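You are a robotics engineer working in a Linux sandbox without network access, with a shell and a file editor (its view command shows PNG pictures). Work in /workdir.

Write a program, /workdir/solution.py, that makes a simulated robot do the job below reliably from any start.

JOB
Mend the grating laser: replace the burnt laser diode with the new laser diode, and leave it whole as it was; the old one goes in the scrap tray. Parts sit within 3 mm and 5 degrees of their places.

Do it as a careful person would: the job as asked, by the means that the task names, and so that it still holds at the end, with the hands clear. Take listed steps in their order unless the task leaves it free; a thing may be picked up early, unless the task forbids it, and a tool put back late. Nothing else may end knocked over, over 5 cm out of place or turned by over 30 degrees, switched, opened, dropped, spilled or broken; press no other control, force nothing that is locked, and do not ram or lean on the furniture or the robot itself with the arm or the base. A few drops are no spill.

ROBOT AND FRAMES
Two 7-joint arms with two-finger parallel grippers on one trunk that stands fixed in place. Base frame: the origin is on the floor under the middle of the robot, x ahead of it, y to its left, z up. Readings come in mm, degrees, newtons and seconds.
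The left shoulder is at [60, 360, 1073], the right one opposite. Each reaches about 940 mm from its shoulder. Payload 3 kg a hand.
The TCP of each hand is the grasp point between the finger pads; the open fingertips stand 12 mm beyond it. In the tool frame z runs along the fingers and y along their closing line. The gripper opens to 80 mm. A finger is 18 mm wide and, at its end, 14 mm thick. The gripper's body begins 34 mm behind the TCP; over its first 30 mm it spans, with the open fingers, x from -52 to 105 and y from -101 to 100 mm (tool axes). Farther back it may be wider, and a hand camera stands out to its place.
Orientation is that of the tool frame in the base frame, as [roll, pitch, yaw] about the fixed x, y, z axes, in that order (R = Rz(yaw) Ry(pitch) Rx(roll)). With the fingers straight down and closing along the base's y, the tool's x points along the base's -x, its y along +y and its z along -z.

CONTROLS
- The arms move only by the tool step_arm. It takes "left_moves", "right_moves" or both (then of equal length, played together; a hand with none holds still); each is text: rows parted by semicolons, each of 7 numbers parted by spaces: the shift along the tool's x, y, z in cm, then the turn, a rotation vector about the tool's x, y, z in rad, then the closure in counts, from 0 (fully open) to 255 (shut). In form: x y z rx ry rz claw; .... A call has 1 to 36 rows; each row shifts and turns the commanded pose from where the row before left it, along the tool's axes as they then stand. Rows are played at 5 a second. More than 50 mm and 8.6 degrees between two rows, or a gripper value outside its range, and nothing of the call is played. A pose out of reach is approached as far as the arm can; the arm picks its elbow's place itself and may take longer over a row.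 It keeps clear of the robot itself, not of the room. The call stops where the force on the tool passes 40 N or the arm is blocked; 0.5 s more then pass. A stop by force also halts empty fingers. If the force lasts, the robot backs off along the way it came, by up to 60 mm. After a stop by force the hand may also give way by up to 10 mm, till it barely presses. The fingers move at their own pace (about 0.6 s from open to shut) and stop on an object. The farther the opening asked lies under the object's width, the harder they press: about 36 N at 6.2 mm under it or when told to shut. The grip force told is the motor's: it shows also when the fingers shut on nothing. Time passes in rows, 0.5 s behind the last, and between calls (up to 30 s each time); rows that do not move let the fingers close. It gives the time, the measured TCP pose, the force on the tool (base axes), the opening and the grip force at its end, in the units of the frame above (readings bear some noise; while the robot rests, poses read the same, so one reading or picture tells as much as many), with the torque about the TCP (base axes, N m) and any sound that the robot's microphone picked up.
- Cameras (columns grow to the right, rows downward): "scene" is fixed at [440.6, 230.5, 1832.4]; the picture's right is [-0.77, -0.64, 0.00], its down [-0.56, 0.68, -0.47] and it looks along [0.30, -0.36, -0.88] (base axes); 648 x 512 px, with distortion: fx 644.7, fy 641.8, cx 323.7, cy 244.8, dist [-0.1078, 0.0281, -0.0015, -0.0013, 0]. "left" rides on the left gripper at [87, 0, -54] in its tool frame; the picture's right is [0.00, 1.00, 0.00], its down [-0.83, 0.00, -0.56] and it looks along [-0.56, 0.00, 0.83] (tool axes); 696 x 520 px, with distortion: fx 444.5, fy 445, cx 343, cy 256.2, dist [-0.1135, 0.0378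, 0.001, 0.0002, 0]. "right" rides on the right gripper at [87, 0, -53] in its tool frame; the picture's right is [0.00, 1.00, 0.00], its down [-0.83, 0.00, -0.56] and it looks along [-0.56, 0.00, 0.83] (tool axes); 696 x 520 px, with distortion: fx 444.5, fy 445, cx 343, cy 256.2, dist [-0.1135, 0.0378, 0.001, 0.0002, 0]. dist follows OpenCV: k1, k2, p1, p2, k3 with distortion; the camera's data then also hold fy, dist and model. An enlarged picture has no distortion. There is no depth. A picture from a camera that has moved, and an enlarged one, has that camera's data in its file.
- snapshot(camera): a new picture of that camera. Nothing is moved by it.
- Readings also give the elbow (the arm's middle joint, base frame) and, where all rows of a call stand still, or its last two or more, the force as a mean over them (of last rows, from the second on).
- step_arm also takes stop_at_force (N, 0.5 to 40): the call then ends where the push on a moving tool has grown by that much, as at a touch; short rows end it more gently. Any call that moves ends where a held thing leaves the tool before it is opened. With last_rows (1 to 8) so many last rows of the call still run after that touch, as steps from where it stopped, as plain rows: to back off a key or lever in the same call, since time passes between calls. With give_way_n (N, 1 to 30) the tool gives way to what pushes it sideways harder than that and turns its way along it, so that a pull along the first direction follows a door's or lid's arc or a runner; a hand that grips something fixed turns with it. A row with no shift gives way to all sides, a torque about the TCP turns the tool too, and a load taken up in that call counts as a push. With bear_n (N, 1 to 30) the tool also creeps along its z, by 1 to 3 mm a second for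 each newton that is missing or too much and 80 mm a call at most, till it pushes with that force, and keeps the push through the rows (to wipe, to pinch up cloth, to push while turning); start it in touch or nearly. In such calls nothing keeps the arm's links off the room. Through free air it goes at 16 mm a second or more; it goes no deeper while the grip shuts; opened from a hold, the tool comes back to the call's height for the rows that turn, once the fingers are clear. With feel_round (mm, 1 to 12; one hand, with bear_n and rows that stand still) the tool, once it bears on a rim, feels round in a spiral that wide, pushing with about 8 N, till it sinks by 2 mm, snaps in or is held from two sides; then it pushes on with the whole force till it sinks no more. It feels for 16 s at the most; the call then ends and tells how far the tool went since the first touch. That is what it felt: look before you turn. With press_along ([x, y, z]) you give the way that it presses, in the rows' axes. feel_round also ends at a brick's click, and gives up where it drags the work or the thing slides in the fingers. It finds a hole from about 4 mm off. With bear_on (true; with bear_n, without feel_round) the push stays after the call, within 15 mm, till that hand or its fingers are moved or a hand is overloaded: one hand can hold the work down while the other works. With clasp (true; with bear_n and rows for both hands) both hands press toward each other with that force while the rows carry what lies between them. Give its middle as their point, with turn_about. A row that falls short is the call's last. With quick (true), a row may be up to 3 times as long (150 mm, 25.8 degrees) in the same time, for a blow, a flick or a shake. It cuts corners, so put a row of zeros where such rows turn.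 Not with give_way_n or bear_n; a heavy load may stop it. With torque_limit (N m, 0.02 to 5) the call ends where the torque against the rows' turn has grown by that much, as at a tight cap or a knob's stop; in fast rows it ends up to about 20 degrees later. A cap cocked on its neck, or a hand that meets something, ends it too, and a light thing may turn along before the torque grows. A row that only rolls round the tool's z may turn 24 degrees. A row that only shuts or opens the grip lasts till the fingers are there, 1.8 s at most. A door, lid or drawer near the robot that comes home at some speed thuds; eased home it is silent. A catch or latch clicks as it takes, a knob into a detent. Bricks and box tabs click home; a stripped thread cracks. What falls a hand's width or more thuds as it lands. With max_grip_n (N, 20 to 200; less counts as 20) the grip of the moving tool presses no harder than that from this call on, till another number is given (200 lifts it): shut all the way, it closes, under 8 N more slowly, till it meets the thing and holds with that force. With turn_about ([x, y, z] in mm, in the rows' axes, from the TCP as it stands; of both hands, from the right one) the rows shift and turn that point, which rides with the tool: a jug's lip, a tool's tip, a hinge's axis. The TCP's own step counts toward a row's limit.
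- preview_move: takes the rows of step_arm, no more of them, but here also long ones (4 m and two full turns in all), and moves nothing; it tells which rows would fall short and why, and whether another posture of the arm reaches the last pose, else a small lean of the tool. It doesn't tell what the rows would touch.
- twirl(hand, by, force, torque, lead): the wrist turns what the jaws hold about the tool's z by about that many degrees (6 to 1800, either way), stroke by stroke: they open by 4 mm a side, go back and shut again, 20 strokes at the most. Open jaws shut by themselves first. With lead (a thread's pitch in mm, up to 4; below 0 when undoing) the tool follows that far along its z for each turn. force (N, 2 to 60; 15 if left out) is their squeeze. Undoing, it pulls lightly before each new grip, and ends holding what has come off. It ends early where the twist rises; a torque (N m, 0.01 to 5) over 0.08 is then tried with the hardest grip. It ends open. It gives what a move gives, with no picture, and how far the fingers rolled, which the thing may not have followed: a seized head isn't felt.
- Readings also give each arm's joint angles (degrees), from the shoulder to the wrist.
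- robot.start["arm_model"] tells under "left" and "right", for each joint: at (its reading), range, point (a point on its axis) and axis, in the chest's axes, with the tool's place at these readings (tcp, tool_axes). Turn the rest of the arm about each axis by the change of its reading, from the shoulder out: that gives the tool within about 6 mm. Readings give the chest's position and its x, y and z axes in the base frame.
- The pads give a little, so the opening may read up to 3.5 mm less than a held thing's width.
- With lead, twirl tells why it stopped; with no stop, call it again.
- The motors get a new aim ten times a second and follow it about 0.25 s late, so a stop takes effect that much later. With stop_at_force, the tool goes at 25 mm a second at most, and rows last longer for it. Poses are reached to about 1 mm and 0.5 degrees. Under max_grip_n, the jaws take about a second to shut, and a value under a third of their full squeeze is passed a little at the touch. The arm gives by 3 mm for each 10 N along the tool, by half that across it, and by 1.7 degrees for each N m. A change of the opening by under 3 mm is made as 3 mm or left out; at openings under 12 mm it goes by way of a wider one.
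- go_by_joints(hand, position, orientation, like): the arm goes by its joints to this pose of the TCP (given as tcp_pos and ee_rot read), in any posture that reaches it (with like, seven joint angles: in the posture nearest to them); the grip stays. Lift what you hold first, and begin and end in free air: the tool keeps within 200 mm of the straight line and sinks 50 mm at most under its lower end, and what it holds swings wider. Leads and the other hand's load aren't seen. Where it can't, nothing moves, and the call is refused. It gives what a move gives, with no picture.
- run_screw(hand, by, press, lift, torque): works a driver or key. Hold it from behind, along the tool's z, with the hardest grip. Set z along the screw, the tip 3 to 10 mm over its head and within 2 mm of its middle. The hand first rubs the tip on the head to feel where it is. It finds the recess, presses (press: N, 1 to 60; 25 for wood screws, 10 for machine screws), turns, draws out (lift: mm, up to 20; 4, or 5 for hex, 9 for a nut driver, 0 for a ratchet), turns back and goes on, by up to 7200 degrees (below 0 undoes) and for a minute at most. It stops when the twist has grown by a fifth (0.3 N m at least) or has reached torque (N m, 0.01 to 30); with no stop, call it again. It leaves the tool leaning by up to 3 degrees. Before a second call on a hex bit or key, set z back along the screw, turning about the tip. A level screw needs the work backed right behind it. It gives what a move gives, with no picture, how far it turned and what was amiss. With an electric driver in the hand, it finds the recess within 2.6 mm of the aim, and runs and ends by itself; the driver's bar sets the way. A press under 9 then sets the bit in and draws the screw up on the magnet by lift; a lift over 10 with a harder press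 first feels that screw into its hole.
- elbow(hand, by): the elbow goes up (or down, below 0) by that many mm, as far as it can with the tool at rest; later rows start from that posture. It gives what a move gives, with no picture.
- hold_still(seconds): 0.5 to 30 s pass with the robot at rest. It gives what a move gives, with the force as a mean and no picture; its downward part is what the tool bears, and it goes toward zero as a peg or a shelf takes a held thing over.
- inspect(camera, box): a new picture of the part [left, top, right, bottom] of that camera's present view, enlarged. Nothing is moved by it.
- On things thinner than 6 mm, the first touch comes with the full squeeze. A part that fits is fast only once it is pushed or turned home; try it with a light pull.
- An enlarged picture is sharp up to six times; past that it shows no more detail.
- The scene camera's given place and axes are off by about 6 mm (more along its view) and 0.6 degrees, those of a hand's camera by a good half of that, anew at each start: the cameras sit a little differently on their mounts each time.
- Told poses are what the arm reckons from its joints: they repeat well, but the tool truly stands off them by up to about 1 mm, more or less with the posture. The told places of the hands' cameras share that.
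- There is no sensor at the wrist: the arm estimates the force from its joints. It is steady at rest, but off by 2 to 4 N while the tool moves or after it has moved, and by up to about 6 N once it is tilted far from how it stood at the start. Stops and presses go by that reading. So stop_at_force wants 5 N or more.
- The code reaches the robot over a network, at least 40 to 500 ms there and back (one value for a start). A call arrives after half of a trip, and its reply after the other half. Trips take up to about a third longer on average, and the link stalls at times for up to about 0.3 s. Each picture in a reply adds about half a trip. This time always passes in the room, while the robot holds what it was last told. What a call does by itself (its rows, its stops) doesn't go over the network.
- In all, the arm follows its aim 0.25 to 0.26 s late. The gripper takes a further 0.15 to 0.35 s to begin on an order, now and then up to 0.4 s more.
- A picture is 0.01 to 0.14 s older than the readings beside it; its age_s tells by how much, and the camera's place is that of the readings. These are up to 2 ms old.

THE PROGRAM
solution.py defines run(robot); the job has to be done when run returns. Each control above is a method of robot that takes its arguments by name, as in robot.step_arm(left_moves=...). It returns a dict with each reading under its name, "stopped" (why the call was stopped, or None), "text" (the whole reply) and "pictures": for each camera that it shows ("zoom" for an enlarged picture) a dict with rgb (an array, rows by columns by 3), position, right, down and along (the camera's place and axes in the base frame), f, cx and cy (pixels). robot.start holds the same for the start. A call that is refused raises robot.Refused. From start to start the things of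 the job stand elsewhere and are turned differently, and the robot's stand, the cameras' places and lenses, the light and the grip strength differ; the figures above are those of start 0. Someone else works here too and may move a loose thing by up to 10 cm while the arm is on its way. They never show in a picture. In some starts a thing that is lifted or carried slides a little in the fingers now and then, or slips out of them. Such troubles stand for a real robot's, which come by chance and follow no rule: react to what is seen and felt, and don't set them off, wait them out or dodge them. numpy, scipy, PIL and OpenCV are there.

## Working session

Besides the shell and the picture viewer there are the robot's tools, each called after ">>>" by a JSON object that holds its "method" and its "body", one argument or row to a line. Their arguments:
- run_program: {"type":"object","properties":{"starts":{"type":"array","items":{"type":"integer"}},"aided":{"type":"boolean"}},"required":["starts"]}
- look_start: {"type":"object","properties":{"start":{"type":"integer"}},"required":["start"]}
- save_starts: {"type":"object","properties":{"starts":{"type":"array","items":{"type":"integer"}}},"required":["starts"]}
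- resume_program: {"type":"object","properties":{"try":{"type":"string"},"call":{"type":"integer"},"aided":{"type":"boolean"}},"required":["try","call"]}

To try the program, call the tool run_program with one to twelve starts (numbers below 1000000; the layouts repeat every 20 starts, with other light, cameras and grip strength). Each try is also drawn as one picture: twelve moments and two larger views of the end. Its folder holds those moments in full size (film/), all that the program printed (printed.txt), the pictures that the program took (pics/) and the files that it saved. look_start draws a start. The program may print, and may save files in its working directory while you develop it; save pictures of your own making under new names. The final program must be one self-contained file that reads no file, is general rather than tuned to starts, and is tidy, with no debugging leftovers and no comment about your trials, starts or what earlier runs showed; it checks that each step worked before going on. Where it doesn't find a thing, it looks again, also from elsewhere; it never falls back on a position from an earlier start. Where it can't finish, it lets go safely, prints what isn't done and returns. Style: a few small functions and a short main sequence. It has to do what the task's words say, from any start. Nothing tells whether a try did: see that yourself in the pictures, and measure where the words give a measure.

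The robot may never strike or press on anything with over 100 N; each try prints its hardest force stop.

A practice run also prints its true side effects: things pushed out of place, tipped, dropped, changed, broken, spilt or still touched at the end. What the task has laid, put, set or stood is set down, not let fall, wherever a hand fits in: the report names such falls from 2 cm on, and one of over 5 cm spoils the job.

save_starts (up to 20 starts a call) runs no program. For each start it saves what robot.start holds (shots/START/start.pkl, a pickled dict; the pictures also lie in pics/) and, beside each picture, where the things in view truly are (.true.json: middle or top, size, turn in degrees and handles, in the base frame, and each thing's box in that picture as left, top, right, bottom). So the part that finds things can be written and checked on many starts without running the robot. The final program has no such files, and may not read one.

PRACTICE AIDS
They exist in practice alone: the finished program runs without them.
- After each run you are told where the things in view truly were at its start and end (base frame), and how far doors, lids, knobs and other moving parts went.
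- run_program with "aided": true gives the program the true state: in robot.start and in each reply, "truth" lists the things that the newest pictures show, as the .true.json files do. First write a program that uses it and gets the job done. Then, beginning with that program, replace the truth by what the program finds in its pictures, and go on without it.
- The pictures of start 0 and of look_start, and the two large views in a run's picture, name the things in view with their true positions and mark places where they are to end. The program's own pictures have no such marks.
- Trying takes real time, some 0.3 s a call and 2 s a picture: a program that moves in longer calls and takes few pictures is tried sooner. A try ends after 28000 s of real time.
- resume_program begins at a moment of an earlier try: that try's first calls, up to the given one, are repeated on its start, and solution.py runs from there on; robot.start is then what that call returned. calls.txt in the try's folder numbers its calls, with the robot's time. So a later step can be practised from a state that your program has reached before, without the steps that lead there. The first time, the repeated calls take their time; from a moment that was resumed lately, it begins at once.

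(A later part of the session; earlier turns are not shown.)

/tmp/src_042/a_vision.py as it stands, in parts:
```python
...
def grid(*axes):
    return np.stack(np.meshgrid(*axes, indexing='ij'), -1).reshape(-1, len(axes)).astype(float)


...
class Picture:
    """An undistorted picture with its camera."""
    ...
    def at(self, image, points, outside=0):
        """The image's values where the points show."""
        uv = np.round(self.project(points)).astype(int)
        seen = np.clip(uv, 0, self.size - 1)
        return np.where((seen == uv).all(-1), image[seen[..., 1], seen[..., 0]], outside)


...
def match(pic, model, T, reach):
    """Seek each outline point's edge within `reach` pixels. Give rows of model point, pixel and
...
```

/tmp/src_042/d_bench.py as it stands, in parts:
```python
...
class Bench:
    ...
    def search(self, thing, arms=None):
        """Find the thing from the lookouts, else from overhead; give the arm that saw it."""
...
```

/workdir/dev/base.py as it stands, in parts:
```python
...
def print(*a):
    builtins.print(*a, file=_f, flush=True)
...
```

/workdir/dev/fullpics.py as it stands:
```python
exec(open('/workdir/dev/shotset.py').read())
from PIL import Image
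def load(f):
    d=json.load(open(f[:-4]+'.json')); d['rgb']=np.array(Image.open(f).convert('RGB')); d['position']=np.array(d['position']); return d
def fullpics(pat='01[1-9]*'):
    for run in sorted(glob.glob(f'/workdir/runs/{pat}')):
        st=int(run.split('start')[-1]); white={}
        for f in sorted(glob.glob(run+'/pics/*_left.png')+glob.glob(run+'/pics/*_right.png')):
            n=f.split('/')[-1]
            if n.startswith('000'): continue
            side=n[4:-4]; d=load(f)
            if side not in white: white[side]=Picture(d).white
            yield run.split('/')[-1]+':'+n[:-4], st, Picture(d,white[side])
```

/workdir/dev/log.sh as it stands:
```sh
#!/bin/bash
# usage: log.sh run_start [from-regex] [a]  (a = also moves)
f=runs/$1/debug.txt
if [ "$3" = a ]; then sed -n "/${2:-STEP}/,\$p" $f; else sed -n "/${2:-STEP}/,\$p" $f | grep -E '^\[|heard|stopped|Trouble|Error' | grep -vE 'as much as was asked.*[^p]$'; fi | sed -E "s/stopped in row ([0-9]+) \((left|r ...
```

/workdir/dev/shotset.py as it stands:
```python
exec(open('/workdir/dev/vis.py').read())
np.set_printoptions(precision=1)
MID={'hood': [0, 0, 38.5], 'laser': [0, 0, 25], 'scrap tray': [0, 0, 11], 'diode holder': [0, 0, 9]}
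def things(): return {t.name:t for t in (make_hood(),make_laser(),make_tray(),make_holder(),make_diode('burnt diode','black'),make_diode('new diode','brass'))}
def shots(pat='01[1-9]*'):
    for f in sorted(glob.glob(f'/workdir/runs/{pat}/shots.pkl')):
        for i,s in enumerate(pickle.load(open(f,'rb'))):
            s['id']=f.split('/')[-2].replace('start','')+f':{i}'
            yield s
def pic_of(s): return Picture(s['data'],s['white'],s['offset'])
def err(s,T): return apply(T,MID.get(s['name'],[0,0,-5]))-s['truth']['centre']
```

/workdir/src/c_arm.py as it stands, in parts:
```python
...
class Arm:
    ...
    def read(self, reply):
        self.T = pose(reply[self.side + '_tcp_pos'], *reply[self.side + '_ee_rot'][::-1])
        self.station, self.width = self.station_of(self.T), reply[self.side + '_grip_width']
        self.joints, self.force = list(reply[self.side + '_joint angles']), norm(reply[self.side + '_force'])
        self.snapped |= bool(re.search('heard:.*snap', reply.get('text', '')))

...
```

>>> {"method": "run_program", "body": {
  "starts": [120,121,123,124,125,126,127,128,129,130,131,142],
  "aided": true
}}

```text
start 120: the program ran to its end; ended at 592 s after 264 calls; force stops 0; side effects: none; picture: runs/047_start120/film.png
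truly, at the start (base frame, mm): grating laser middle [753.0, 29.0, 895.0], turned -72.0 degrees; laser hood middle [752.0, 28.0, 932.0], turned -72.0 degrees; new laser diode middle [842.0, 77.0, 878.0], turned 173.0 degrees; ecdl scrap top [635.0, -4.0, 874.0], turned 178.0 degrees; ball driver middle [697.0, 313.0, 881.0], turned 80.0 degrees; diode holder middle [640.0, 118.0, 879.0], turned -90.0 degrees; white lint-free cloth middle [782.0, -198.0, 871.0], its own corners [[665.0, -329.0, 874.0], [904.0, -317.0, 871.0], [894.0, -75.0, 871.0], [655.0, -87.0, 871.0]], 100% lying open; scrap tray middle [635.0, -4.0, 881.0], turned 178.0 degrees; laser leaflet middle [1028.0, -130.0, 1003.0], turned -89.0 degrees
truly, at the end (base frame, mm): grating laser middle [753.0, 29.0, 895.0], turned -72.0 degrees; laser hood middle [751.0, 28.0, 932.0], turned -72.0 degrees; new laser diode middle [744.0, 58.0, 924.0], turned -178.0 degrees; burnt laser diode middle [640.0, 0.0, 882.0], turned 172.0 degrees; ecdl scrap top [635.0, -4.0, 874.0], turned 178.0 degrees; scrap tray middle [635.0, -4.0, 881.0], turned 178.0 degrees; white lint-free cloth middle [782.0, -198.0, 871.0], its own corners [[665.0, -329.0, 874.0], [904.0, -317.0, 871.0], [894.0, -75.0, 871.0], [655.0, -87.0, 871.0]], 100% lying open; ball driver middle [697.0, 313.0, 881.0], turned 80.0 degrees
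truly, parts that move: top tool cabinet drawer slides from 0 (shut) to 445 (open) mm: 0 at the start, 0 to 0 on the way, 0 at the end; second tool cabinet drawer slides from 0 (shut) to 445 (open) mm: 0 at the start, 0 to 0 on the way, 0 at the end; third tool cabinet drawer slides from 0 (shut) to 445 (open) mm: 0 at the start, 0 to 0 on the way, 0 at the end
close_laser: the hood left the fingers
close_laser: the hood does not go down
The laser is mended.

start 121: the program ran to its end; ended at 351 s after 178 calls; force stops 0; side effects: none; picture: runs/047_start121/film.png
truly, at the start (base frame, mm): grating laser middle [744.0, -77.0, 895.0], turned -87.0 degrees; laser hood middle [743.0, -77.0, 932.0], turned -87.0 degrees; new laser diode middle [659.0, -1.0, 878.0], turned 53.0 degrees; ecdl scrap top [577.0, -73.0, 874.0], turned 170.0 degrees; white lint-free cloth middle [732.0, -298.0, 871.0], its own corners [[615.0, -429.0, 874.0], [854.0, -417.0, 871.0], [844.0, -175.0, 871.0], [605.0, -187.0, 871.0]], 100% lying open; scrap tray middle [577.0, -73.0, 881.0], turned 170.0 degrees; ball driver middle [647.0, 213.0, 881.0], turned 80.0 degrees; diode holder middle [590.0, 18.0, 879.0], turned -90.0 degrees; top tool cabinet drawer middle [732.0, -240.0, 744.0], slid to 0.0 (shut 0.0, open 445.0); laser leaflet middle [987.0, -178.0, 1003.0], turned -88.0 degrees
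truly, at the end (base frame, mm): grating laser middle [744.0, -77.0, 895.0], turned -87.0 degrees; laser hood middle [743.0, -77.0, 932.0], turned -86.0 degrees; new laser diode middle [743.0, -47.0, 924.0], turned -172.0 degrees; burnt laser diode middle [572.0, -68.0, 882.0], turned -4.0 degrees; ecdl scrap top [577.0, -73.0, 874.0], turned 170.0 degrees; scrap tray middle [577.0, -73.0, 881.0], turned 170.0 degrees; white lint-free cloth middle [732.0, -298.0, 871.0], its own corners [[615.0, -429.0, 874.0], [854.0, -417.0, 871.0], [844.0, -175.0, 871.0], [605.0, -187.0, 871.0]], 100% lying open
truly, parts that move: top tool cabinet drawer slides from 0 (shut) to 445 (open) mm: 0 at the start, 0 to 0 on the way, 0 at the end; second tool cabinet drawer slides from 0 (shut) to 445 (open) mm: 0 at the start, 0 to 0 on the way, 0 at the end; top optics cabinet drawer slides from 0 (shut) to 445 (open) mm: 0 at the start, 0 to 0 on the way, 0 at the end
The laser is mended.

start 123: the program ran to its end; ended at 319 s after 162 calls; force stops 0; side effects: none; picture: runs/047_start123/film.png
truly, at the start (base frame, mm): grating laser middle [777.0, 24.0, 895.0], turned -77.0 degrees; laser hood middle [775.0, 23.0, 932.0], turned -77.0 degrees; new laser diode middle [577.0, 81.0, 878.0], turned -61.0 degrees; ecdl scrap top [641.0, 15.0, 874.0], turned -90.0 degrees; ball driver middle [697.0, 313.0, 881.0], turned 80.0 degrees; diode holder middle [640.0, 118.0, 879.0], turned -90.0 degrees; scrap tray middle [641.0, 15.0, 881.0], turned -90.0 degrees; white lint-free cloth middle [782.0, -198.0, 871.0], its own corners [[665.0, -329.0, 874.0], [904.0, -317.0, 871.0], [894.0, -75.0, 871.0], [655.0, -87.0, 871.0]], 100% lying open
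truly, at the end (base frame, mm): grating laser middle [776.0, 24.0, 895.0], turned -77.0 degrees; laser hood middle [774.0, 23.0, 932.0], turned -77.0 degrees; new laser diode middle [769.0, 53.0, 924.0], turned 48.0 degrees; burnt laser diode middle [646.0, 15.0, 882.0], turned -84.0 degrees; ecdl scrap top [641.0, 15.0, 874.0], turned -90.0 degrees; scrap tray middle [641.0, 15.0, 881.0], turned -90.0 degrees; white lint-free cloth middle [782.0, -198.0, 871.0], its own corners [[665.0, -329.0, 874.0], [904.0, -317.0, 871.0], [894.0, -75.0, 871.0], [655.0, -87.0, 871.0]], 100% lying open; ball driver middle [697.0, 313.0, 881.0], turned 80.0 degrees
truly, parts that move: top tool cabinet drawer slides from 0 (shut) to 445 (open) mm: 0 at the start, 0 to 0 on the way, 0 at the end; second tool cabinet drawer slides from 0 (shut) to 445 (open) mm: 0 at the start, 0 to 0 on the way, 0 at the end
The laser is mended.

start 124: the program ran to its end; ended at 525 s after 234 calls; force stops 0; side effects: none; picture: runs/047_start124/film.png
truly, at the start (base frame, mm): grating laser middle [736.0, -23.0, 895.0], turned -115.0 degrees; laser hood middle [735.0, -22.0, 932.0], turned -115.0 degrees; new laser diode middle [675.0, 95.0, 878.0], turned -52.0 degrees; ecdl scrap top [565.0, -18.0, 874.0], turned -32.0 degrees; white lint-free cloth middle [732.0, -248.0, 871.0], its own corners [[615.0, -379.0, 874.0], [854.0, -367.0, 871.0], [844.0, -125.0, 871.0], [605.0, -137.0, 871.0]], 100% lying open; ball driver middle [647.0, 263.0, 881.0], turned 80.0 degrees; diode holder middle [590.0, 68.0, 879.0], turned -90.0 degrees; scrap tray middle [565.0, -18.0, 881.0], turned -32.0 degrees; laser leaflet middle [976.0, -191.0, 1003.0], turned -88.0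 degrees; top tool cabinet drawer middle [732.0, -190.0, 744.0], slid to 0.0 (shut 0.0, open 445.0)
truly, at the end (base frame, mm): grating laser middle [736.0, -24.0, 895.0], turned -116.0 degrees; laser hood middle [735.0, -23.0, 932.0], turned -116.0 degrees; new laser diode middle [749.0, 3.0, 924.0], turned -39.0 degrees; burnt laser diode middle [567.0, -13.0, 882.0], turned 154.0 degrees; ecdl scrap top [565.0, -18.0, 874.0], turned -32.0 degrees; scrap tray middle [565.0, -18.0, 881.0], turned -32.0 degrees; white lint-free cloth middle [732.0, -248.0, 871.0], its own corners [[615.0, -379.0, 874.0], [854.0, -367.0, 871.0], [844.0, -125.0, 871.0], [605.0, -137.0, 871.0]], 100% lying open
truly, parts that move: top tool cabinet drawer slides from 0 (shut) to 445 (open) mm: 0 at the start, 0 to 0 on the way, 0 at the end; second tool cabinet drawer slides from 0 (shut) to 445 (open) mm: 0 at the start, 0 to 0 on the way, 0 at the end; top optics cabinet drawer slides from 0 (shut) to 445 (open) mm: 0 at the start, 0 to 0 on the way, 0 at the end; second optics cabinet drawer slides from 0 (shut) to 445 (open) mm: 0 at the start, 0 to 0 on the way, 0 at the end
fit_new_diode: the new diode left the fingers
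The laser is mended.

start 125: the program ran to its end; ended at 328 s after 180 calls; force stops 0; side effects: none; picture: runs/047_start125/film.png
truly, at the start (base frame, mm): grating laser middle [741.0, -136.0, 895.0], turned -79.0 degrees; laser hood middle [739.0, -137.0, 932.0], turned -79.0 degrees; new laser diode middle [670.0, -4.0, 878.0], turned 98.0 degrees; ecdl scrap top [611.0, -111.0, 874.0], turned 2.0 degrees; ball driver middle [647.0, 163.0, 881.0], turned 80.0 degrees; white lint-free cloth middle [732.0, -348.0, 871.0], its own corners [[615.0, -479.0, 874.0], [854.0, -467.0, 871.0], [844.0, -225.0, 871.0], [605.0, -237.0, 871.0]], 100% lying open; diode holder middle [618.0, -34.0, 879.0], turned -80.0 degrees; scrap tray middle [611.0, -111.0, 881.0], turned 2.0 degrees; cap middle [970.0, 150.0, 999.0], turned 0.0 degrees; lab bottle middle [970.0, 150.0, 938.0], turned 0.0 degrees
truly, at the end (base frame, mm): grating laser middle [741.0, -136.0, 895.0], turned -79.0 degrees; laser hood middle [739.0, -137.0, 932.0], turned -79.0 degrees; new laser diode middle [735.0, -107.0, 924.0], turned -140.0 degrees; burnt laser diode middle [610.0, -112.0, 882.0], turned 141.0 degrees; ecdl scrap top [611.0, -111.0, 874.0], turned 2.0 degrees; white lint-free cloth middle [732.0, -348.0, 871.0], its own corners [[615.0, -479.0, 874.0], [854.0, -467.0, 871.0], [844.0, -225.0, 871.0], [605.0, -237.0, 871.0]], 100% lying open; scrap tray middle [611.0, -111.0, 881.0], turned 2.0 degrees
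truly, parts that move: top tool cabinet drawer slides from 0 (shut) to 445 (open) mm: 0 at the start, 0 to 0 on the way, 0 at the end; second tool cabinet drawer slides from 0 (shut) to 445 (open) mm: 0 at the start, 0 to 0 on the way, 0 at the end; top optics cabinet drawer slides from 0 (shut) to 445 (open) mm: 0 at the start, 0 to 0 on the way, 0 at the end; third tool cabinet drawer slides from 0 (shut) to 445 (open) mm: 0 at the start, 0 to 0 on the way, 0 at the end
The laser is mended.

start 126: the program ran to its end; ended at 331 s after 182 calls; force stops 0; side effects: none; picture: runs/047_start126/film.png
truly, at the start (base frame, mm): grating laser middle [776.0, -84.0, 895.0], turned -95.0 degrees; laser hood middle [774.0, -84.0, 932.0], turned -95.0 degrees; new laser diode middle [797.0, 20.0, 878.0], turned 91.0 degrees; ecdl scrap top [624.0, -74.0, 874.0], turned 52.0 degrees; ball driver middle [647.0, 213.0, 881.0], turned 80.0 degrees; diode holder middle [590.0, 18.0, 879.0], turned -90.0 degrees; white lint-free cloth middle [732.0, -298.0, 871.0], its own corners [[615.0, -429.0, 874.0], [854.0, -417.0, 871.0], [844.0, -175.0, 871.0], [605.0, -187.0, 871.0]], 100% lying open; scrap tray middle [624.0, -74.0, 881.0], turned 52.0 degrees
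truly, at the end (base frame, mm): grating laser middle [776.0, -84.0, 895.0], turned -95.0 degrees; laser hood middle [775.0, -84.0, 932.0], turned -95.0 degrees; new laser diode middle [778.0, -54.0, 924.0], turned 44.0 degrees; burnt laser diode middle [624.0, -72.0, 882.0], turned -171.0 degrees; ecdl scrap top [624.0, -74.0, 874.0], turned 52.0 degrees; white lint-free cloth middle [732.0, -298.0, 871.0], its own corners [[615.0, -429.0, 874.0], [854.0, -417.0, 871.0], [844.0, -175.0, 871.0], [605.0, -187.0, 871.0]], 100% lying open; scrap tray middle [624.0, -74.0, 881.0], turned 52.0 degrees
truly, parts that move: top tool cabinet drawer slides from 0 (shut) to 445 (open) mm: 0 at the start, 0 to 0 on the way, 0 at the end; second tool cabinet drawer slides from 0 (shut) to 445 (open) mm: 0 at the start, 0 to 0 on the way, 0 at the end; top optics cabinet drawer slides from 0 (shut) to 445 (open) mm: 0 at the start, 0 to 0 on the way, 0 at the end; second optics cabinet drawer slides from 0 (shut) to 445 (open) mm: 0 at the start, 0 to 0 on the way, 0 at the end
The laser is mended.

start 127: the program ran to its end; ended at 376 s after 187 calls; force stops 0; side effects: none; picture: runs/047_start127/film.png
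truly, at the start (base frame, mm): grating laser middle [799.0, -126.0, 895.0], turned -86.0 degrees; laser hood middle [797.0, -126.0, 932.0], turned -86.0 degrees; new laser diode middle [892.0, -66.0, 878.0], turned 29.0 degrees; ecdl scrap top [660.0, -131.0, 874.0], turned 92.0 degrees; ball driver middle [747.0, 163.0, 881.0], turned 80.0 degrees; diode holder middle [690.0, -32.0, 879.0], turned -90.0 degrees; scrap tray middle [660.0, -131.0, 881.0], turned 92.0 degrees
truly, at the end (base frame, mm): grating laser middle [799.0, -126.0, 895.0], turned -87.0 degrees; laser hood middle [798.0, -126.0, 932.0], turned -87.0 degrees; new laser diode middle [797.0, -96.0, 924.0], turned 75.0 degrees; burnt laser diode middle [665.0, -133.0, 882.0], turned 98.0 degrees; ecdl scrap top [660.0, -131.0, 874.0], turned 92.0 degrees; scrap tray middle [660.0, -131.0, 881.0], turned 92.0 degrees; white lint-free cloth middle [831.0, -348.0, 871.0], its own corners [[715.0, -479.0, 874.0], [953.0, -467.0, 871.0], [943.0, -226.0, 871.0], [705.0, -237.0, 871.0]], 100% lying open
truly, parts that move: top tool cabinet drawer slides from 0 (shut) to 445 (open) mm: 0 at the start, 0 to 0 on the way, 0 at the end; second tool cabinet drawer slides from 0 (shut) to 445 (open) mm: 0 at the start, 0 to 0 on the way, 0 at the end; top optics cabinet drawer slides from 0 (shut) to 445 (open) mm: 0 at the start, 0 to 0 on the way, 0 at the end; second optics cabinet drawer slides from 0 (shut) to 445 (open) mm: 0 at the start, 0 to 0 on the way, 0 at the end
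The laser is mended.

start 128: the program ran to its end; ended at 418 s after 229 calls; force stops 0; side effects: none; picture: runs/047_start128/film.png
truly, at the start (base frame, mm): grating laser middle [758.0, 10.0, 895.0], turned -92.0 degrees; laser hood middle [757.0, 10.0, 932.0], turned -92.0 degrees; new laser diode middle [768.0, 155.0, 878.0], turned 73.0 degrees; ecdl scrap top [641.0, 15.0, 874.0], turned -90.0 degrees; ball driver middle [697.0, 313.0, 881.0], turned 80.0 degrees; diode holder middle [640.0, 118.0, 879.0], turned -90.0 degrees; scrap tray middle [641.0, 15.0, 881.0], turned -90.0 degrees; white lint-free cloth middle [782.0, -198.0, 871.0], its own corners [[665.0, -329.0, 874.0], [904.0, -317.0, 871.0], [894.0, -75.0, 871.0], [655.0, -87.0, 871.0]], 100% lying open
truly, at the end (base frame, mm): grating laser middle [758.0, 10.0, 895.0], turned -92.0 degrees; laser hood middle [757.0, 10.0, 932.0], turned -92.0 degrees; new laser diode middle [759.0, 40.0, 924.0], turned 20.0 degrees; burnt laser diode middle [636.0, 13.0, 882.0], turned 47.0 degrees; ecdl scrap top [641.0, 15.0, 874.0], turned -90.0 degrees; scrap tray middle [641.0, 15.0, 881.0], turned -90.0 degrees; white lint-free cloth middle [782.0, -198.0, 871.0], its own corners [[665.0, -329.0, 874.0], [904.0, -317.0, 871.0], [894.0, -75.0, 871.0], [655.0, -87.0, 871.0]], 100% lying open; ball driver middle [697.0, 313.0, 881.0], turned 80.0 degrees
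truly, parts that move: top tool cabinet drawer slides from 0 (shut) to 445 (open) mm: 0 at the start, 0 to 0 on the way, 0 at the end; second tool cabinet drawer slides from 0 (shut) to 445 (open) mm: 0 at the start, 0 to 0 on the way, 0 at the end; top optics cabinet drawer slides from 0 (shut) to 445 (open) mm: 0 at the start, 0 to 0 on the way, 0 at the end; second optics cabinet drawer slides from 0 (shut) to 445 (open) mm: 0 at the start, 0 to 0 on the way, 0 at the end
fit_new_diode: the fingers missed the new diode
The laser is mended.

start 129: the program ran to its end; ended at 343 s after 198 calls; force stops 0; side effects: none; picture: runs/047_start129/film.png
truly, at the start (base frame, mm): grating laser middle [775.0, 12.0, 895.0], turned -94.0 degrees; laser hood middle [774.0, 12.0, 932.0], turned -94.0 degrees; new laser diode middle [700.0, 155.0, 878.0], turned 37.0 degrees; ecdl scrap top [621.0, -12.0, 874.0], turned -165.0 degrees; ball driver middle [647.0, 313.0, 881.0], turned 80.0 degrees; diode holder middle [590.0, 118.0, 879.0], turned -90.0 degrees; scrap tray middle [621.0, -12.0, 881.0], turned -165.0 degrees; white lint-free cloth middle [732.0, -198.0, 871.0], its own corners [[615.0, -329.0, 874.0], [854.0, -317.0, 871.0], [844.0, -75.0, 871.0], [605.0, -87.0, 871.0]], 100% lying open; cap middle [970.0, 300.0, 999.0], turned 0.0 degrees; lab bottle middle [970.0, 300.0, 938.0], turned 0.0 degrees
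truly, at the end (base frame, mm): grating laser middle [775.0, 12.0, 895.0], turned -94.0 degrees; laser hood middle [774.0, 12.0, 932.0], turned -94.0 degrees; new laser diode middle [777.0, 42.0, 924.0], turned 77.0 degrees; burnt laser diode middle [620.0, -13.0, 882.0], turned 153.0 degrees; ecdl scrap top [621.0, -12.0, 874.0], turned -165.0 degrees; white lint-free cloth middle [732.0, -198.0, 871.0], its own corners [[615.0, -329.0, 874.0], [854.0, -317.0, 871.0], [844.0, -75.0, 871.0], [605.0, -87.0, 871.0]], 100% lying open; scrap tray middle [621.0, -12.0, 881.0], turned -165.0 degrees; ball driver middle [647.0, 313.0, 881.0], turned 80.0 degrees
truly, parts that move: top tool cabinet drawer slides from 0 (shut) to 445 (open) mm: 0 at the start, 0 to 0 on the way, 0 at the end; second tool cabinet drawer slides from 0 (shut) to 445 (open) mm: 0 at the start, 0 to 0 on the way, 0 at the end; top optics cabinet drawer slides from 0 (shut) to 445 (open) mm: 0 at the start, 0 to 0 on the way, 0 at the end; second optics cabinet drawer slides from 0 (shut) to 445 (open) mm: 0 at the start, 0 to 0 on the way, 0 at the end
The laser is mended.

start 130: the program ran to its end; ended at 588 s after 257 calls; force stops 0; side effects: ecdl diode on the floor; picture: runs/047_start130/film.png
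truly, at the start (base frame, mm): grating laser middle [756.0, 15.0, 895.0], turned -147.0 degrees; laser hood middle [755.0, 17.0, 932.0], turned -147.0 degrees; new laser diode middle [670.0, 145.0, 878.0], turned 97.0 degrees; ecdl scrap top [591.0, 15.0, 874.0], turned -90.0 degrees; ball driver middle [647.0, 313.0, 881.0], turned 80.0 degrees; white lint-free cloth middle [732.0, -198.0, 871.0], its own corners [[615.0, -329.0, 874.0], [854.0, -317.0, 871.0], [844.0, -75.0, 871.0], [605.0, -87.0, 871.0]], 100% lying open; scrap tray middle [591.0, 15.0, 881.0], turned -90.0 degrees; diode holder middle [615.0, 122.0, 879.0], turned -90.0 degrees
truly, at the end (base frame, mm): grating laser middle [756.0, 15.0, 895.0], turned -147.0 degrees; laser hood middle [756.0, -193.0, 909.0], turned -147.0 degrees; burnt laser diode middle [592.0, 18.0, 882.0], turned -132.0 degrees; ecdl scrap top [591.0, 15.0, 874.0], turned -90.0 degrees; ball driver middle [647.0, 313.0, 881.0], turned 80.0 degrees; diode holder middle [615.0, 122.0, 879.0], turned -90.0 degrees; scrap tray middle [591.0, 15.0, 881.0], turned -90.0 degrees
truly, parts that move: top tool cabinet drawer slides from 0 (shut) to 445 (open) mm: 0 at the start, 0 to 0 on the way, 0 at the end; second tool cabinet drawer slides from 0 (shut) to 445 (open) mm: 0 at the start, 0 to 0 on the way, 0 at the end; top optics cabinet drawer slides from 0 (shut) to 445 (open) mm: 0 at the start, 0 to 0 on the way, 0 at the end
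fit_new_diode: the new diode left the fingers
fit_new_diode: the new diode is nowhere to be seen
fit_new_diode: the new diode is nowhere to be seen
fit_new_diode: the new diode is nowhere to be seen
fit_new_diode: the new diode is nowhere to be seen
fit_new_diode: the new diode is nowhere to be seen
Not done: fitting the new diode, putting the hood back

start 131: the program ran to its end; ended at 330 s after 186 calls; force stops 0; side effects: none; picture: runs/047_start131/film.png
truly, at the start (base frame, mm): grating laser middle [766.0, 10.0, 895.0], turned -97.0 degrees; laser hood middle [765.0, 10.0, 932.0], turned -97.0 degrees; new laser diode middle [656.0, 16.0, 878.0], turned -22.0 degrees; ecdl scrap top [573.0, 30.0, 874.0], turned 140.0 degrees; ball driver middle [647.0, 313.0, 881.0], turned 80.0 degrees; diode holder middle [590.0, 118.0, 879.0], turned -90.0 degrees; scrap tray middle [573.0, 30.0, 881.0], turned 140.0 degrees; white lint-free cloth middle [732.0, -198.0, 871.0], its own corners [[615.0, -329.0, 874.0], [854.0, -317.0, 871.0], [844.0, -75.0, 871.0], [605.0, -87.0, 871.0]], 100% lying open; cap middle [970.0, 300.0, 999.0], turned 0.0 degrees; lab bottle middle [970.0, 300.0, 938.0], turned 0.0 degrees
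truly, at the end (base frame, mm): grating laser middle [766.0, 10.0, 895.0], turned -97.0 degrees; laser hood middle [765.0, 10.0, 932.0], turned -97.0 degrees; new laser diode middle [770.0, 39.0, 924.0], turned 131.0 degrees; burnt laser diode middle [574.0, 35.0, 882.0], turned -34.0 degrees; ecdl scrap top [573.0, 30.0, 874.0], turned 140.0 degrees; white lint-free cloth middle [732.0, -198.0, 871.0], its own corners [[615.0, -329.0, 874.0], [854.0, -317.0, 871.0], [844.0, -75.0, 871.0], [605.0, -87.0, 871.0]], 100% lying open; scrap tray middle [573.0, 30.0, 881.0], turned 140.0 degrees; ball driver middle [647.0, 313.0, 881.0], turned 80.0 degrees
truly, parts that move: top tool cabinet drawer slides from 0 (shut) to 445 (open) mm: 0 at the start, 0 to 0 on the way, 0 at the end; second tool cabinet drawer slides from 0 (shut) to 445 (open) mm: 0 at the start, 0 to 0 on the way, 0 at the end; third tool cabinet drawer slides from 0 (shut) to 445 (open) mm: 0 at the start, 0 to 0 on the way, 0 at the end
The laser is mended.

start 142: the program ran to its end; ended at 445 s after 230 calls; force stops 0; side effects: none; picture: runs/047_start142/film.png
truly, at the start (base frame, mm): grating laser middle [765.0, -111.0, 895.0], turned -121.0 degrees; laser hood middle [764.0, -111.0, 932.0], turned -121.0 degrees; new laser diode middle [675.0, -48.0, 878.0], turned -6.0 degrees; ecdl scrap top [591.0, -135.0, 874.0], turned -90.0 degrees; scrap tray middle [591.0, -135.0, 881.0], turned -90.0 degrees; white lint-free cloth middle [732.0, -348.0, 871.0], its own corners [[615.0, -479.0, 874.0], [854.0, -467.0, 871.0], [844.0, -225.0, 871.0], [605.0, -237.0, 871.0]], 100% lying open; ball driver middle [647.0, 163.0, 881.0], turned 80.0 degrees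; diode holder middle [590.0, -32.0, 879.0], turned -90.0 degrees; cap middle [970.0, 150.0, 999.0], turned 0.0 degrees; top tool cabinet drawer middle [732.0, -290.0, 744.0], slid to 0.0 (shut 0.0, open 445.0)
truly, at the end (base frame, mm): grating laser middle [765.0, -111.0, 895.0], turned -121.0 degrees; laser hood middle [764.0, -111.0, 932.0], turned -121.0 degrees; new laser diode middle [781.0, -86.0, 924.0], turned 114.0 degrees; burnt laser diode middle [596.0, -133.0, 882.0], turned 95.0 degrees; ecdl scrap top [591.0, -135.0, 874.0], turned -90.0 degrees; scrap tray middle [591.0, -135.0, 881.0], turned -90.0 degrees; white lint-free cloth middle [732.0, -348.0, 871.0], its own corners [[615.0, -479.0, 874.0], [854.0, -467.0, 871.0], [844.0, -225.0, 871.0], [605.0, -237.0, 871.0]], 100% lying open
truly, parts that move: top tool cabinet drawer slides from 0 (shut) to 445 (open) mm: 0 at the start, 0 to 0 on the way, 0 at the end; second tool cabinet drawer slides from 0 (shut) to 445 (open) mm: 0 at the start, 0 to 0 on the way, 0 at the end; top optics cabinet drawer slides from 0 (shut) to 445 (open) mm: 0 at the start, 0 to 0 on the way, 0 at the end; third tool cabinet drawer slides from 0 (shut) to 445 (open) mm: 0 at the start, 0 to 0 on the way, 0 at the end
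fit_new_diode: the right hand did not get through: stopped in row 4 (right hand): the held thing left the tool; the commanded pose is now the measured
fit_new_diode: the new diode left the fingers
fit_new_diode: the new diode left the fingers
The laser is mended.
```

```bash
cd /workdir; W=200 dev/log.sh 047_start130 "STEP fit" a | grep -vE "in socket" | grep -vE "look \w+ (laser|scrap|diode holder)" | sed -n 1,44p | cut -c1-200
```

```text
[90] STEP fit_new_diode 0 
 <91> l t 204.2 n 3 [591.9 14.5 941.3] [-179.8 -21.2 138.1] F [0.2 -1. -2. ] w 24.1 J [53 38 -25 84 11 82 -15] 
 <92> l t 209.8 n 19 [492.2 243.9 1201.4] [-180. 7.7 137.9] F [0. 1.7 -2.6] w 79.9 J [51 -30 -30 126 -13 73 -16] 
 <94> r t 216.0 n 17 [492.4 -216.1 1200.7] [-179.9 7.8 -137.9] F [0.2 0.2 0.1] w 79.7 J [13 -24 4 126 5 71 -27] 
[98] look right new diode 0.50 0.78 [673. 146.1 878.1] yaw 7.2 z [0.992, 0.126, 0.001] ERR [-1.9 0.5 0.1] ty 97.0 tilt 90 s26
 <100> r t 227.0 n 15 [510. -540.5 1183. ] [179.8 0.2 -150. ] F [-0.7 -0.6 1. ] w 79.7 J [-2 -15 -18 117 -4 77 -48] 
 <101> l t 231.2 n 16 [671.5 146. 997.4] [-179.6 -0.1 150.1] F [0.9 1. -1. ] w 79.9 J [33 22 -16 101 7 58 -15] 
[103] look left new diode 0.99 0.96 [673.7 145.4 878.4] yaw 7.1 z [0.992, 0.124, 0.0] ERR [-1.2 -0.2 0.4] ty 97.0 tilt 90 s28
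[105] way new diode left 11.3 [673.7 145.4 882.9 7.1 0. -0.1] 25 718 
 <106> l t 240.6 n 11 [674.4 146. 943.1] [-179.9 0. -172.8] F [0.2 2.7 -0.3] w 79.9 J [37 27 -20 103 11 52 20] 
[108] look left new diode 0.92 0.88 [674. 144.6 878.2] yaw 7.0 z [0.993, 0.122, -0.004] ERR [-0.9 -1. 0.2] ty 97.0 tilt 90 s30
[109] way new diode left 13.3 [674. 144.6 882.7 7. -0.2 -0.1] 25 717 
 <110> l t 247.1 n 1 [674.5 146. 943.1] [-179.9 0. -172.8] F [0.2 2.7 -0.4] w 25.3 J [37 27 -20 103 11 52 20] 
 <111> l t 249.0 n 4 [673.8 144.7 906.4] [-179.9 0. -172.8] F [0.3 1.2 -0.8] w 25.3 J [38 30 -20 104 14 48 18] 
 <112> l t 252.0 n 10 [673.9 144.6 882.5] [-180. -0.3 -173.2] F [0.1 1.6 -0.8] w 25.3 J [37 32 -19 104 14 47 17] sf7 
 <113> l t 253.8 n 1 [673.8 144.6 882.5] [-180. -0.3 -173.2] F [0.2 1.5 -1.4] w 21.2 J [37 32 -19 104 14 47 17] 
 <114> l t 255.7 n 1 [673.9 144.6 882.5] [-180. -0.3 -173.2] F [0.2 1.5 -1.5] w 18.2 J [37 32 -19 104 14 47 17] 
 <115> l t 257.5 n 1 [673.9 144.5 882.5] [-180. -0.3 -173.2] F [0.4 1.5 -1.4] w 15.6 J [37 32 -19 104 14 47 17] 
 <116> l t 259.0 n 1 [673.9 144.6 882.5] [-180. -0.3 -173.2] F [0.3 1.5 -1.5] w 15.0 J [37 32 -19 104 14 47 17] 
[116] take new diode short -0.2 width 15.0 
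 <117> l t 261.2 n 5 [673.6 144.4 903.2] [-180. -0.3 -173.2] F [0.6 1.1 -1.8] w 15.0 J [37 30 -20 103 14 49 18] 
[117] carry new diode 13.4 [565.8 255.3 883.8 -108. -0. 0. ] 
 <118> l t 263.0 n 24 [658.6 160.1 917.2] [-180. -0.2 170.5] F [1.2 0.8 -0.7] w 0.0 J [35 26 -18 108 10 48 2] stopped in row 4 (left hand): the held thing left the tool; the commanded pose is now the 
[118] TROUBLE the new diode left the fingers 
 <119> l t 264.7 n 3 [658.5 160.2 917.4] [-180. -0.2 170.6] F [1.4 0.5 -0.9] w 0.0 J [35 26 -18 108 10 48 2] heard: thud, thud
 <120> l t 269.4 n 18 [491.5 243.7 1201.5] [179.9 8. 137.8] F [-0.2 0.4 -0.4] w 80.1 J [36 -27 -18 127 -5 71 -22] 
[120] STEP fit_new_diode 1 
 <121> r t 274.0 n 18 [491.7 -216.2 1201.5] [180. 7.7 -138.1] F [0.8 0.9 1.4] w 79.7 J [13 -24 4 126 5 71 -27] 
[124] look right new diode NOT SEEN s33
[125] look right new diode 0.33 0.49 [787.2 38.8 910.1] yaw 154.6 z [-0.847, 0.439, 0.301] ERR [-144.6 43.6 900.6] ty -126.0 tilt 90 s34
[126] look right new diode 0.28 0.28 [781.3 32.9 912.6] yaw -107.0 z [-0.297, -0.932, 0.21] ERR [-153.2 44.5 903.6] ty -126.0 tilt 90 s35
[126] look right new diode NOT SEEN s36
[127] look left new diode NOT SEEN s37
[128] look left new diode 0.33 0.35 [784.7 28.6 910.6] yaw -176.1 z [-0.959, -0.069, 0.273] ERR [-146.5 36. 901.2] ty -126.0 tilt 90 s38
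[129] look left new diode 0.30 0.34 [781.8 31.3 913.7] yaw -145.5 z [-0.823, -0.566, 0.045] ERR [-150.1 41.1 905.5] ty -126.0 tilt 90 s39
[130] look left new diode 0.28 0.27 [818.4 13.3 885.4] yaw 46.3 z [0.683, 0.71, 0.173] ERR [-121. 16.8 876.5] ty -126.0 tilt 90 s40
[130] look left new diode NOT SEEN s41
 <131> l t 290.8 n 14 [509.6 539.4 1183.2] [-180. -0.2 149.9] F [-0.3 0.8 -1.8] w 80.1 J [24 -19 -39 117 -12 78 -42] 
 <132> r t 294.5 n 13 [612.5 -45.9 1132.1] [179.8 0.4 -165. ] F [-1.4 -1.2 1.1] w 79.7 J [17 14 14 92 -3 74 17] 
[134] look right new diode 0.28 0.32 [776.3 37.4 919.4] yaw -145.5 z [-0.392, -0.111, 0.913] ERR [-157.8 45. 906.9] ty -126.0 tilt 90 s42
[135] look right new diode 0.28 0.32 [770.4 21.7 925.3] yaw -148.3 z [-0.176, 0.182, 0.967] ERR [-164.7 27.7 912.4] ty -126.0 tilt 90 s43
[135] look right new diode NOT SEEN s44
[136] look right new diode 0.57 0.34 [767.7 -154.7 881.3] yaw -146.0 z [-0.828, -0.56, 0.023] ERR [-164.2 -144.9 873.2] ty -126.0 tilt 90 s45
[137] look right new diode 0.53 0.37 [755.1 -140.3 911. ] yaw 28.4 z [0.87, 0.47, -0.147] ERR [-185.2 -135.6 903.8] ty -126.0 tilt 90 s46
```

```bash
cd /workdir && W=200 dev/log.sh 047_start142 "take new" a | grep -vE "in socket" | grep -vE "look \w+ (laser|scrap|diode holder)" | grep -B4 -A3 -E "left the tool" | cut -c1-220
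```

```text
[122] take new diode short -0.4 width 34.2 
 <123> r t 227.6 n 5 [664.4 -113.7 902.6] [179.8 0.1 163.3] F [-0.3 -0.8 -0.9] w 24.9 J [17 29 6 104 -4 47 41] stopped in row 4 (right hand): the held thing left the tool; the commanded pose is now th
[123] TROUBLE the right hand did not get through: stopped in row 4 (right hand): the held thing left the tool; the commanded pose is now the measured one 
 <124> r t 230.5 n 11 [664.6 -113.6 922.4] [179.8 0.1 163.3] F [0.7 1.4 -0.9] w 0.0 J [16 28 6 103 -4 49 41] sf7 
[124] TROUBLE the new diode left the fingers 
 <125> r t 231.8 n 3 [664.5 -113.7 937.4] [179.8 0.1 163.3] F [0.1 1.4 -1.2] w 0.0 J [16 26 6 103 -4 51 41] 
--
 <165> r t 308.8 n 1 [565.3 -261.2 886.5] [179.7 -40.4 132.6] F [-0.7 -0.3 -2.7] w 18.1 J [2 25 -1 114 31 73 31] 
 <166> r t 310.2 n 1 [565.4 -261.2 886.6] [179.7 -40.4 132.6] F [-0.5 -0.5 -2.7] w 15.7 J [2 25 -1 114 31 73 31] 
 <167> r t 311.8 n 1 [565.3 -261.2 886.6] [179.7 -40.4 132.6] F [-0.7 -0.4 -2.9] w 15.1 J [2 25 -1 114 31 73 31] 
[167] take new diode short 0.8 width 15.1 
 <168> r t 313.1 n 5 [565.3 -261.1 906.1] [179.6 -40.3 132.6] F [0.6 -1. -3.1] w 5.4 J [2 23 -1 114 31 75 32] stopped in row 4 (right hand): the held thing left the tool; the commanded pose is now the
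[168] TROUBLE the new diode left the fingers 
 <169> r t 314.5 n 3 [565.3 -261.1 906. ] [179.7 -40.4 132.6] F [0.5 -1. -3.2] w 0.0 J [2 23 -1 114 31 75 32] 
 <170> r t 319.4 n 21 [498.9 -344.9 1197.2] [-179.9 8.1 -138. ] F [-1. 0.7 -1.2] w 80.0 J [9 -26 -7 128 2 72 -41] 
```

View /workdir/runs/047_start130/pics/000_scene.png

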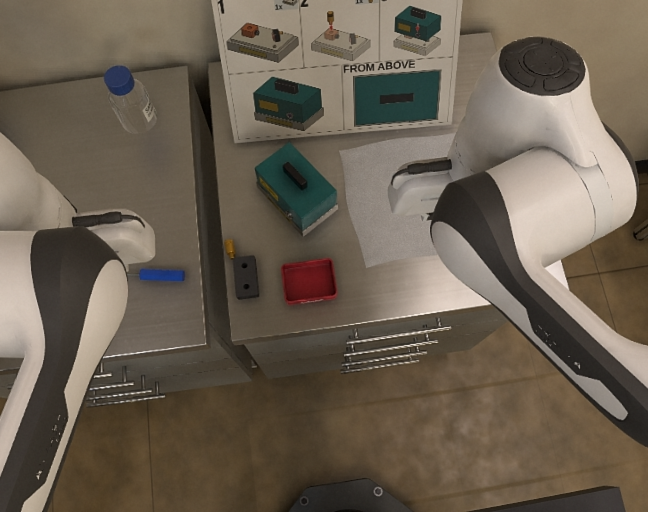

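```bash
cd /workdir && grep -h "carry new diode" runs/04[27]_*/debug.txt runs/032_*/debug.txt | head -0; for f in runs/04[27]_*/debug.txt; do echo -n "$(echo $f | cut -d/ -f2) "; grep -E "way new diode|carry new diode|look \w+ diode holder" $f | awk '/holder/&&!h{h=1; print "holder", $8,$9,$10} /way new/&&!w{w=1; print "from", $7,$8} /carry new/&&!c{c=1; print "to", $6,$7,$8}' | tr '\n' ' '; echo; done; ls runs/047_start130/pics | sed -n 1,30p | tr '\n' ' '
```

```text
042_start110 holder shot004   from [674.5 146.2 to [565. 254.5 882. 
042_start111 holder shot004   from [654.1 15.6 to [ 546. -86.2 
042_start112 holder shot004   from [656. -93.1 to [ 561.7 -269.4 
042_start113 holder shot004   from [618. 119.3 to [657.4 -73.6 882.4 
042_start117 holder shot004   from [569.7 28.3 to [565.7 191. 883.3 
042_start119 holder shot004   from [653.2 167.9 to [556.7 -38.9 882. 
042_start138 holder shot004   from [642.5 -81.6 to [ 611. -400.3 
042_start47 holder shot004   from [891.7 -66.1 to [ 654.9 -285.1 
042_start54 holder shot004   from [ 651.2 to [ 564.5 213.9 
042_start56 holder shot004   from [693. 89.5 to [546.1 211. 881.8 
047_start120 holder shot004   from [ 842.2 to [ 613.3 -158.2 
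047_start121 holder shot004   from [662.5 -4.2 to [ 552.1 -191.9 
047_start123 holder shot004   from [ 566.3 to [ 770. 60. 
047_start124 holder shot004   from [674.5 95.9 to [563.5 227.1 882.2 
047_start125 holder shot004   from [673.9 -3.2 to [ 567.7 -290. 
047_start126 holder shot004   from [789.8 20.2 to [ 587.4 174.8 
047_start127 holder shot004   from [893.3 -66.5 to [654.3 113.6 888.2 
047_start128 holder shot004   from [772.3 153.4 to [617.9 259.3 886.6 
047_start129 holder shot004   from [703.6 151.6 to [ 575.6 226.2 
047_start130 holder shot004   from [673.7 145.4 to [ 565.8 255.3 
047_start131 holder shot004   from [655.6 16.8 to [ 548.4 -84.9 
047_start142 holder shot004   from [673.1 -50.2 to [ 560.8 -253.4 
000_left.json 000_left.png 000_right.json 000_right.png 000_scene.json 000_scene.png 004_right.json 004_right.png 005_left.json 005_left.png 006_right.json 006_right.png 007_zoom.json 007_zoom.png 011_right.json 011_right.png 013_zoom.json 013_zoom.png 014_zoom.json 014_zoom.png 015_zoom.json 015_zoom.png 017_left.json 017_left.png 018_right.json 018_right.png 019_zoom.json 019_zoom.png 025_right.json 025_right.png 
```

```bash
cd /workdir && export OMP_NUM_THREADS=1 OPENBLAS_NUM_THREADS=1 && cat > dev/topview.py <<'EOF'
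import os
exec(open('/workdir/dev/fullpics.py').read())
def lookouts(run):
    """the two survey views of a run"""
    out=[]
    L=open(f'/workdir/runs/{run}/debug.txt').read()
    pads={m[0]:np.array(m[1].split(),float) for m in re.findall(r'pads (\w+) \S+ \[(.*?)\]',L)}
    ax=np.array([[0,1,0],[-.8307,0,-.5567],[-.5567,0,.8307]])
    for side in ('right','left'):
        fs=sorted(glob.glob(f'/workdir/runs/{run}/pics/0[0-3]*_{side}.png'))[1:]
        w=Picture(load(fs[0])).white
        out.append(Picture(load(fs[2] if side=='right' else fs[1]),w,ax@pads[side]))
    return out
def centre_of(run):
    m=re.search(r'look \w+ hood \S+ \S+ \[(.*?)\]',open(f'/workdir/runs/{run}/debug.txt').read())
    return np.array(m[1].split(),float)-(50,0,24)
if __name__=='__main__':
    ims=[]
    for run in sys.argv[1:]:
        c=centre_of(run); P=c+grid(np.arange(250,-250,-2.5),np.arange(400,-400,-2.5),[0])
        row=[]
        for pic in lookouts(run):
            row.append(pic.at(pic.tone[...,2]-pic.white[2],P,9).reshape(200,320))
        mx=np.max([np.where(r==9,-9,r) for r in row],0)
        ims.append(np.hstack([np.clip(160+120*r,0,255) for r in row+[mx]]).astype(np.uint8))
    cv2.imwrite('/tmp/top.png',np.vstack(ims))
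EOF
python3 dev/topview.py 047_start130 047_start142 047_start127 047_start124 042_start119
```

```text
(no output)
```

View /tmp/top.png

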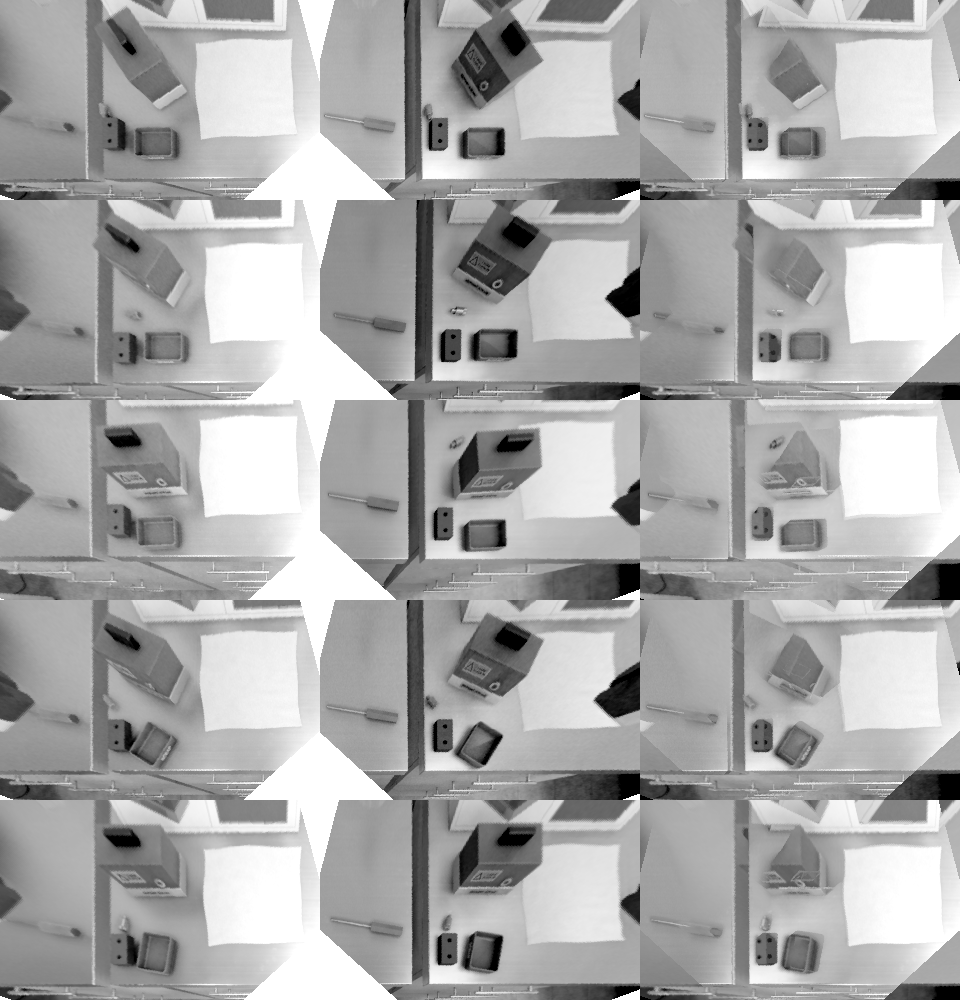

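```bash
cd /workdir && python3 - <<'EOF'
import re,glob,pickle,numpy as np
np.set_printoptions(precision=0,suppress=True)
for f in sorted(glob.glob('runs/0[1-4]*/debug.txt')):
    L=open(f).read().split('\n')
    try: S=pickle.load(open(f[:-9]+'shots.pkl','rb'))
    except Exception: continue
    for i,l in enumerate(L):
        m=re.match(r'\[(\d+)\] TROUBLE the (\w+ diode) left',l)
        if not m: continue
        mv=[x for x in L[:i] if x.startswith('    <')]
        P=[np.array(re.search(r'n \d+ \[(.*?)\]',x)[1].split(),float) for x in mv[-2:]]
        t=[s['truth'] for s in S if s['call']>int(m[1]) and s['name']==m[2] and s['truth'] and s['T'] is not None]
        if t:
            c=np.array(t[0]['centre']); print(f.split('/')[1],m[2][:5],'from',P[0],'stop',P[1],'end',c,'dist %.0f'%np.linalg.norm((c-P[1])[:2]))
EOF
echo; for f in runs/04[27]_*/debug.txt; do grep -m1 "carry hood" $f | awk '{printf "%s %s %s; ", $5,$6,$7}'; done
```

```text
027_start52 burnt from [ 495. -278. 1201.] stop [ 510. -541. 1182.] end [748. -20. 932.] dist 572
027_start52 new d from [ 568. -231.  886.] stop [ 568. -231.  906.] end [ 560. -239.  878.] dist 11
028_start58 new d from [642. -83. 903.] stop [ 638. -114.  918.] end [630. -91. 878.] dist 25
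028_start58 new d from [631. -93. 883.] stop [630. -93. 903.] end [622. -67. 878.] dist 27
032_start113 new d from [644. -78. 906.] stop [697.   5. 947.] end [670. -49. 888.] dist 61
032_start119 new d from [652. 167. 903.] stop [623. 104. 920.] end [718.  24. 878.] dist 124
047_start124 new d from [559. 219. 905.] stop [602. 171. 934.] end [596. 164. 878.] dist 10
047_start130 new d from [674. 144. 903.] stop [659. 160. 917.] end [936.  -7.   8.] dist 324
047_start142 new d from [ 664. -114.  903.] stop [ 665. -114.  922.] end [ 667. -106.  878.] dist 8
047_start142 new d from [ 565. -261.  887.] stop [ 565. -261.  906.] end [ 559. -255.  878.] dist 9

[ 769.5 -195.4; [ 766. -201.6; [ 772. -279.2; [ 775.9 -158.5; [ 737.6 -225.; [ 784. -125.7; [ 764.8 -348.5; [ 814. -336.9; [ 728.2 -234.4; [ 731. -262.9; [ 751.9 -182.1; [ 744.1 -290.; [ 744.5 -187.7; [ 705.2 -236.5; [ 740.3 -349.8; [ 775.2 -293.8; [ 785.4 -336.3; [ 744.5 -200.2; [ 776.2 -218.1; [ 755.2 -194.7; [ 781. -199.6; [ 763.8 -324.5; 
```

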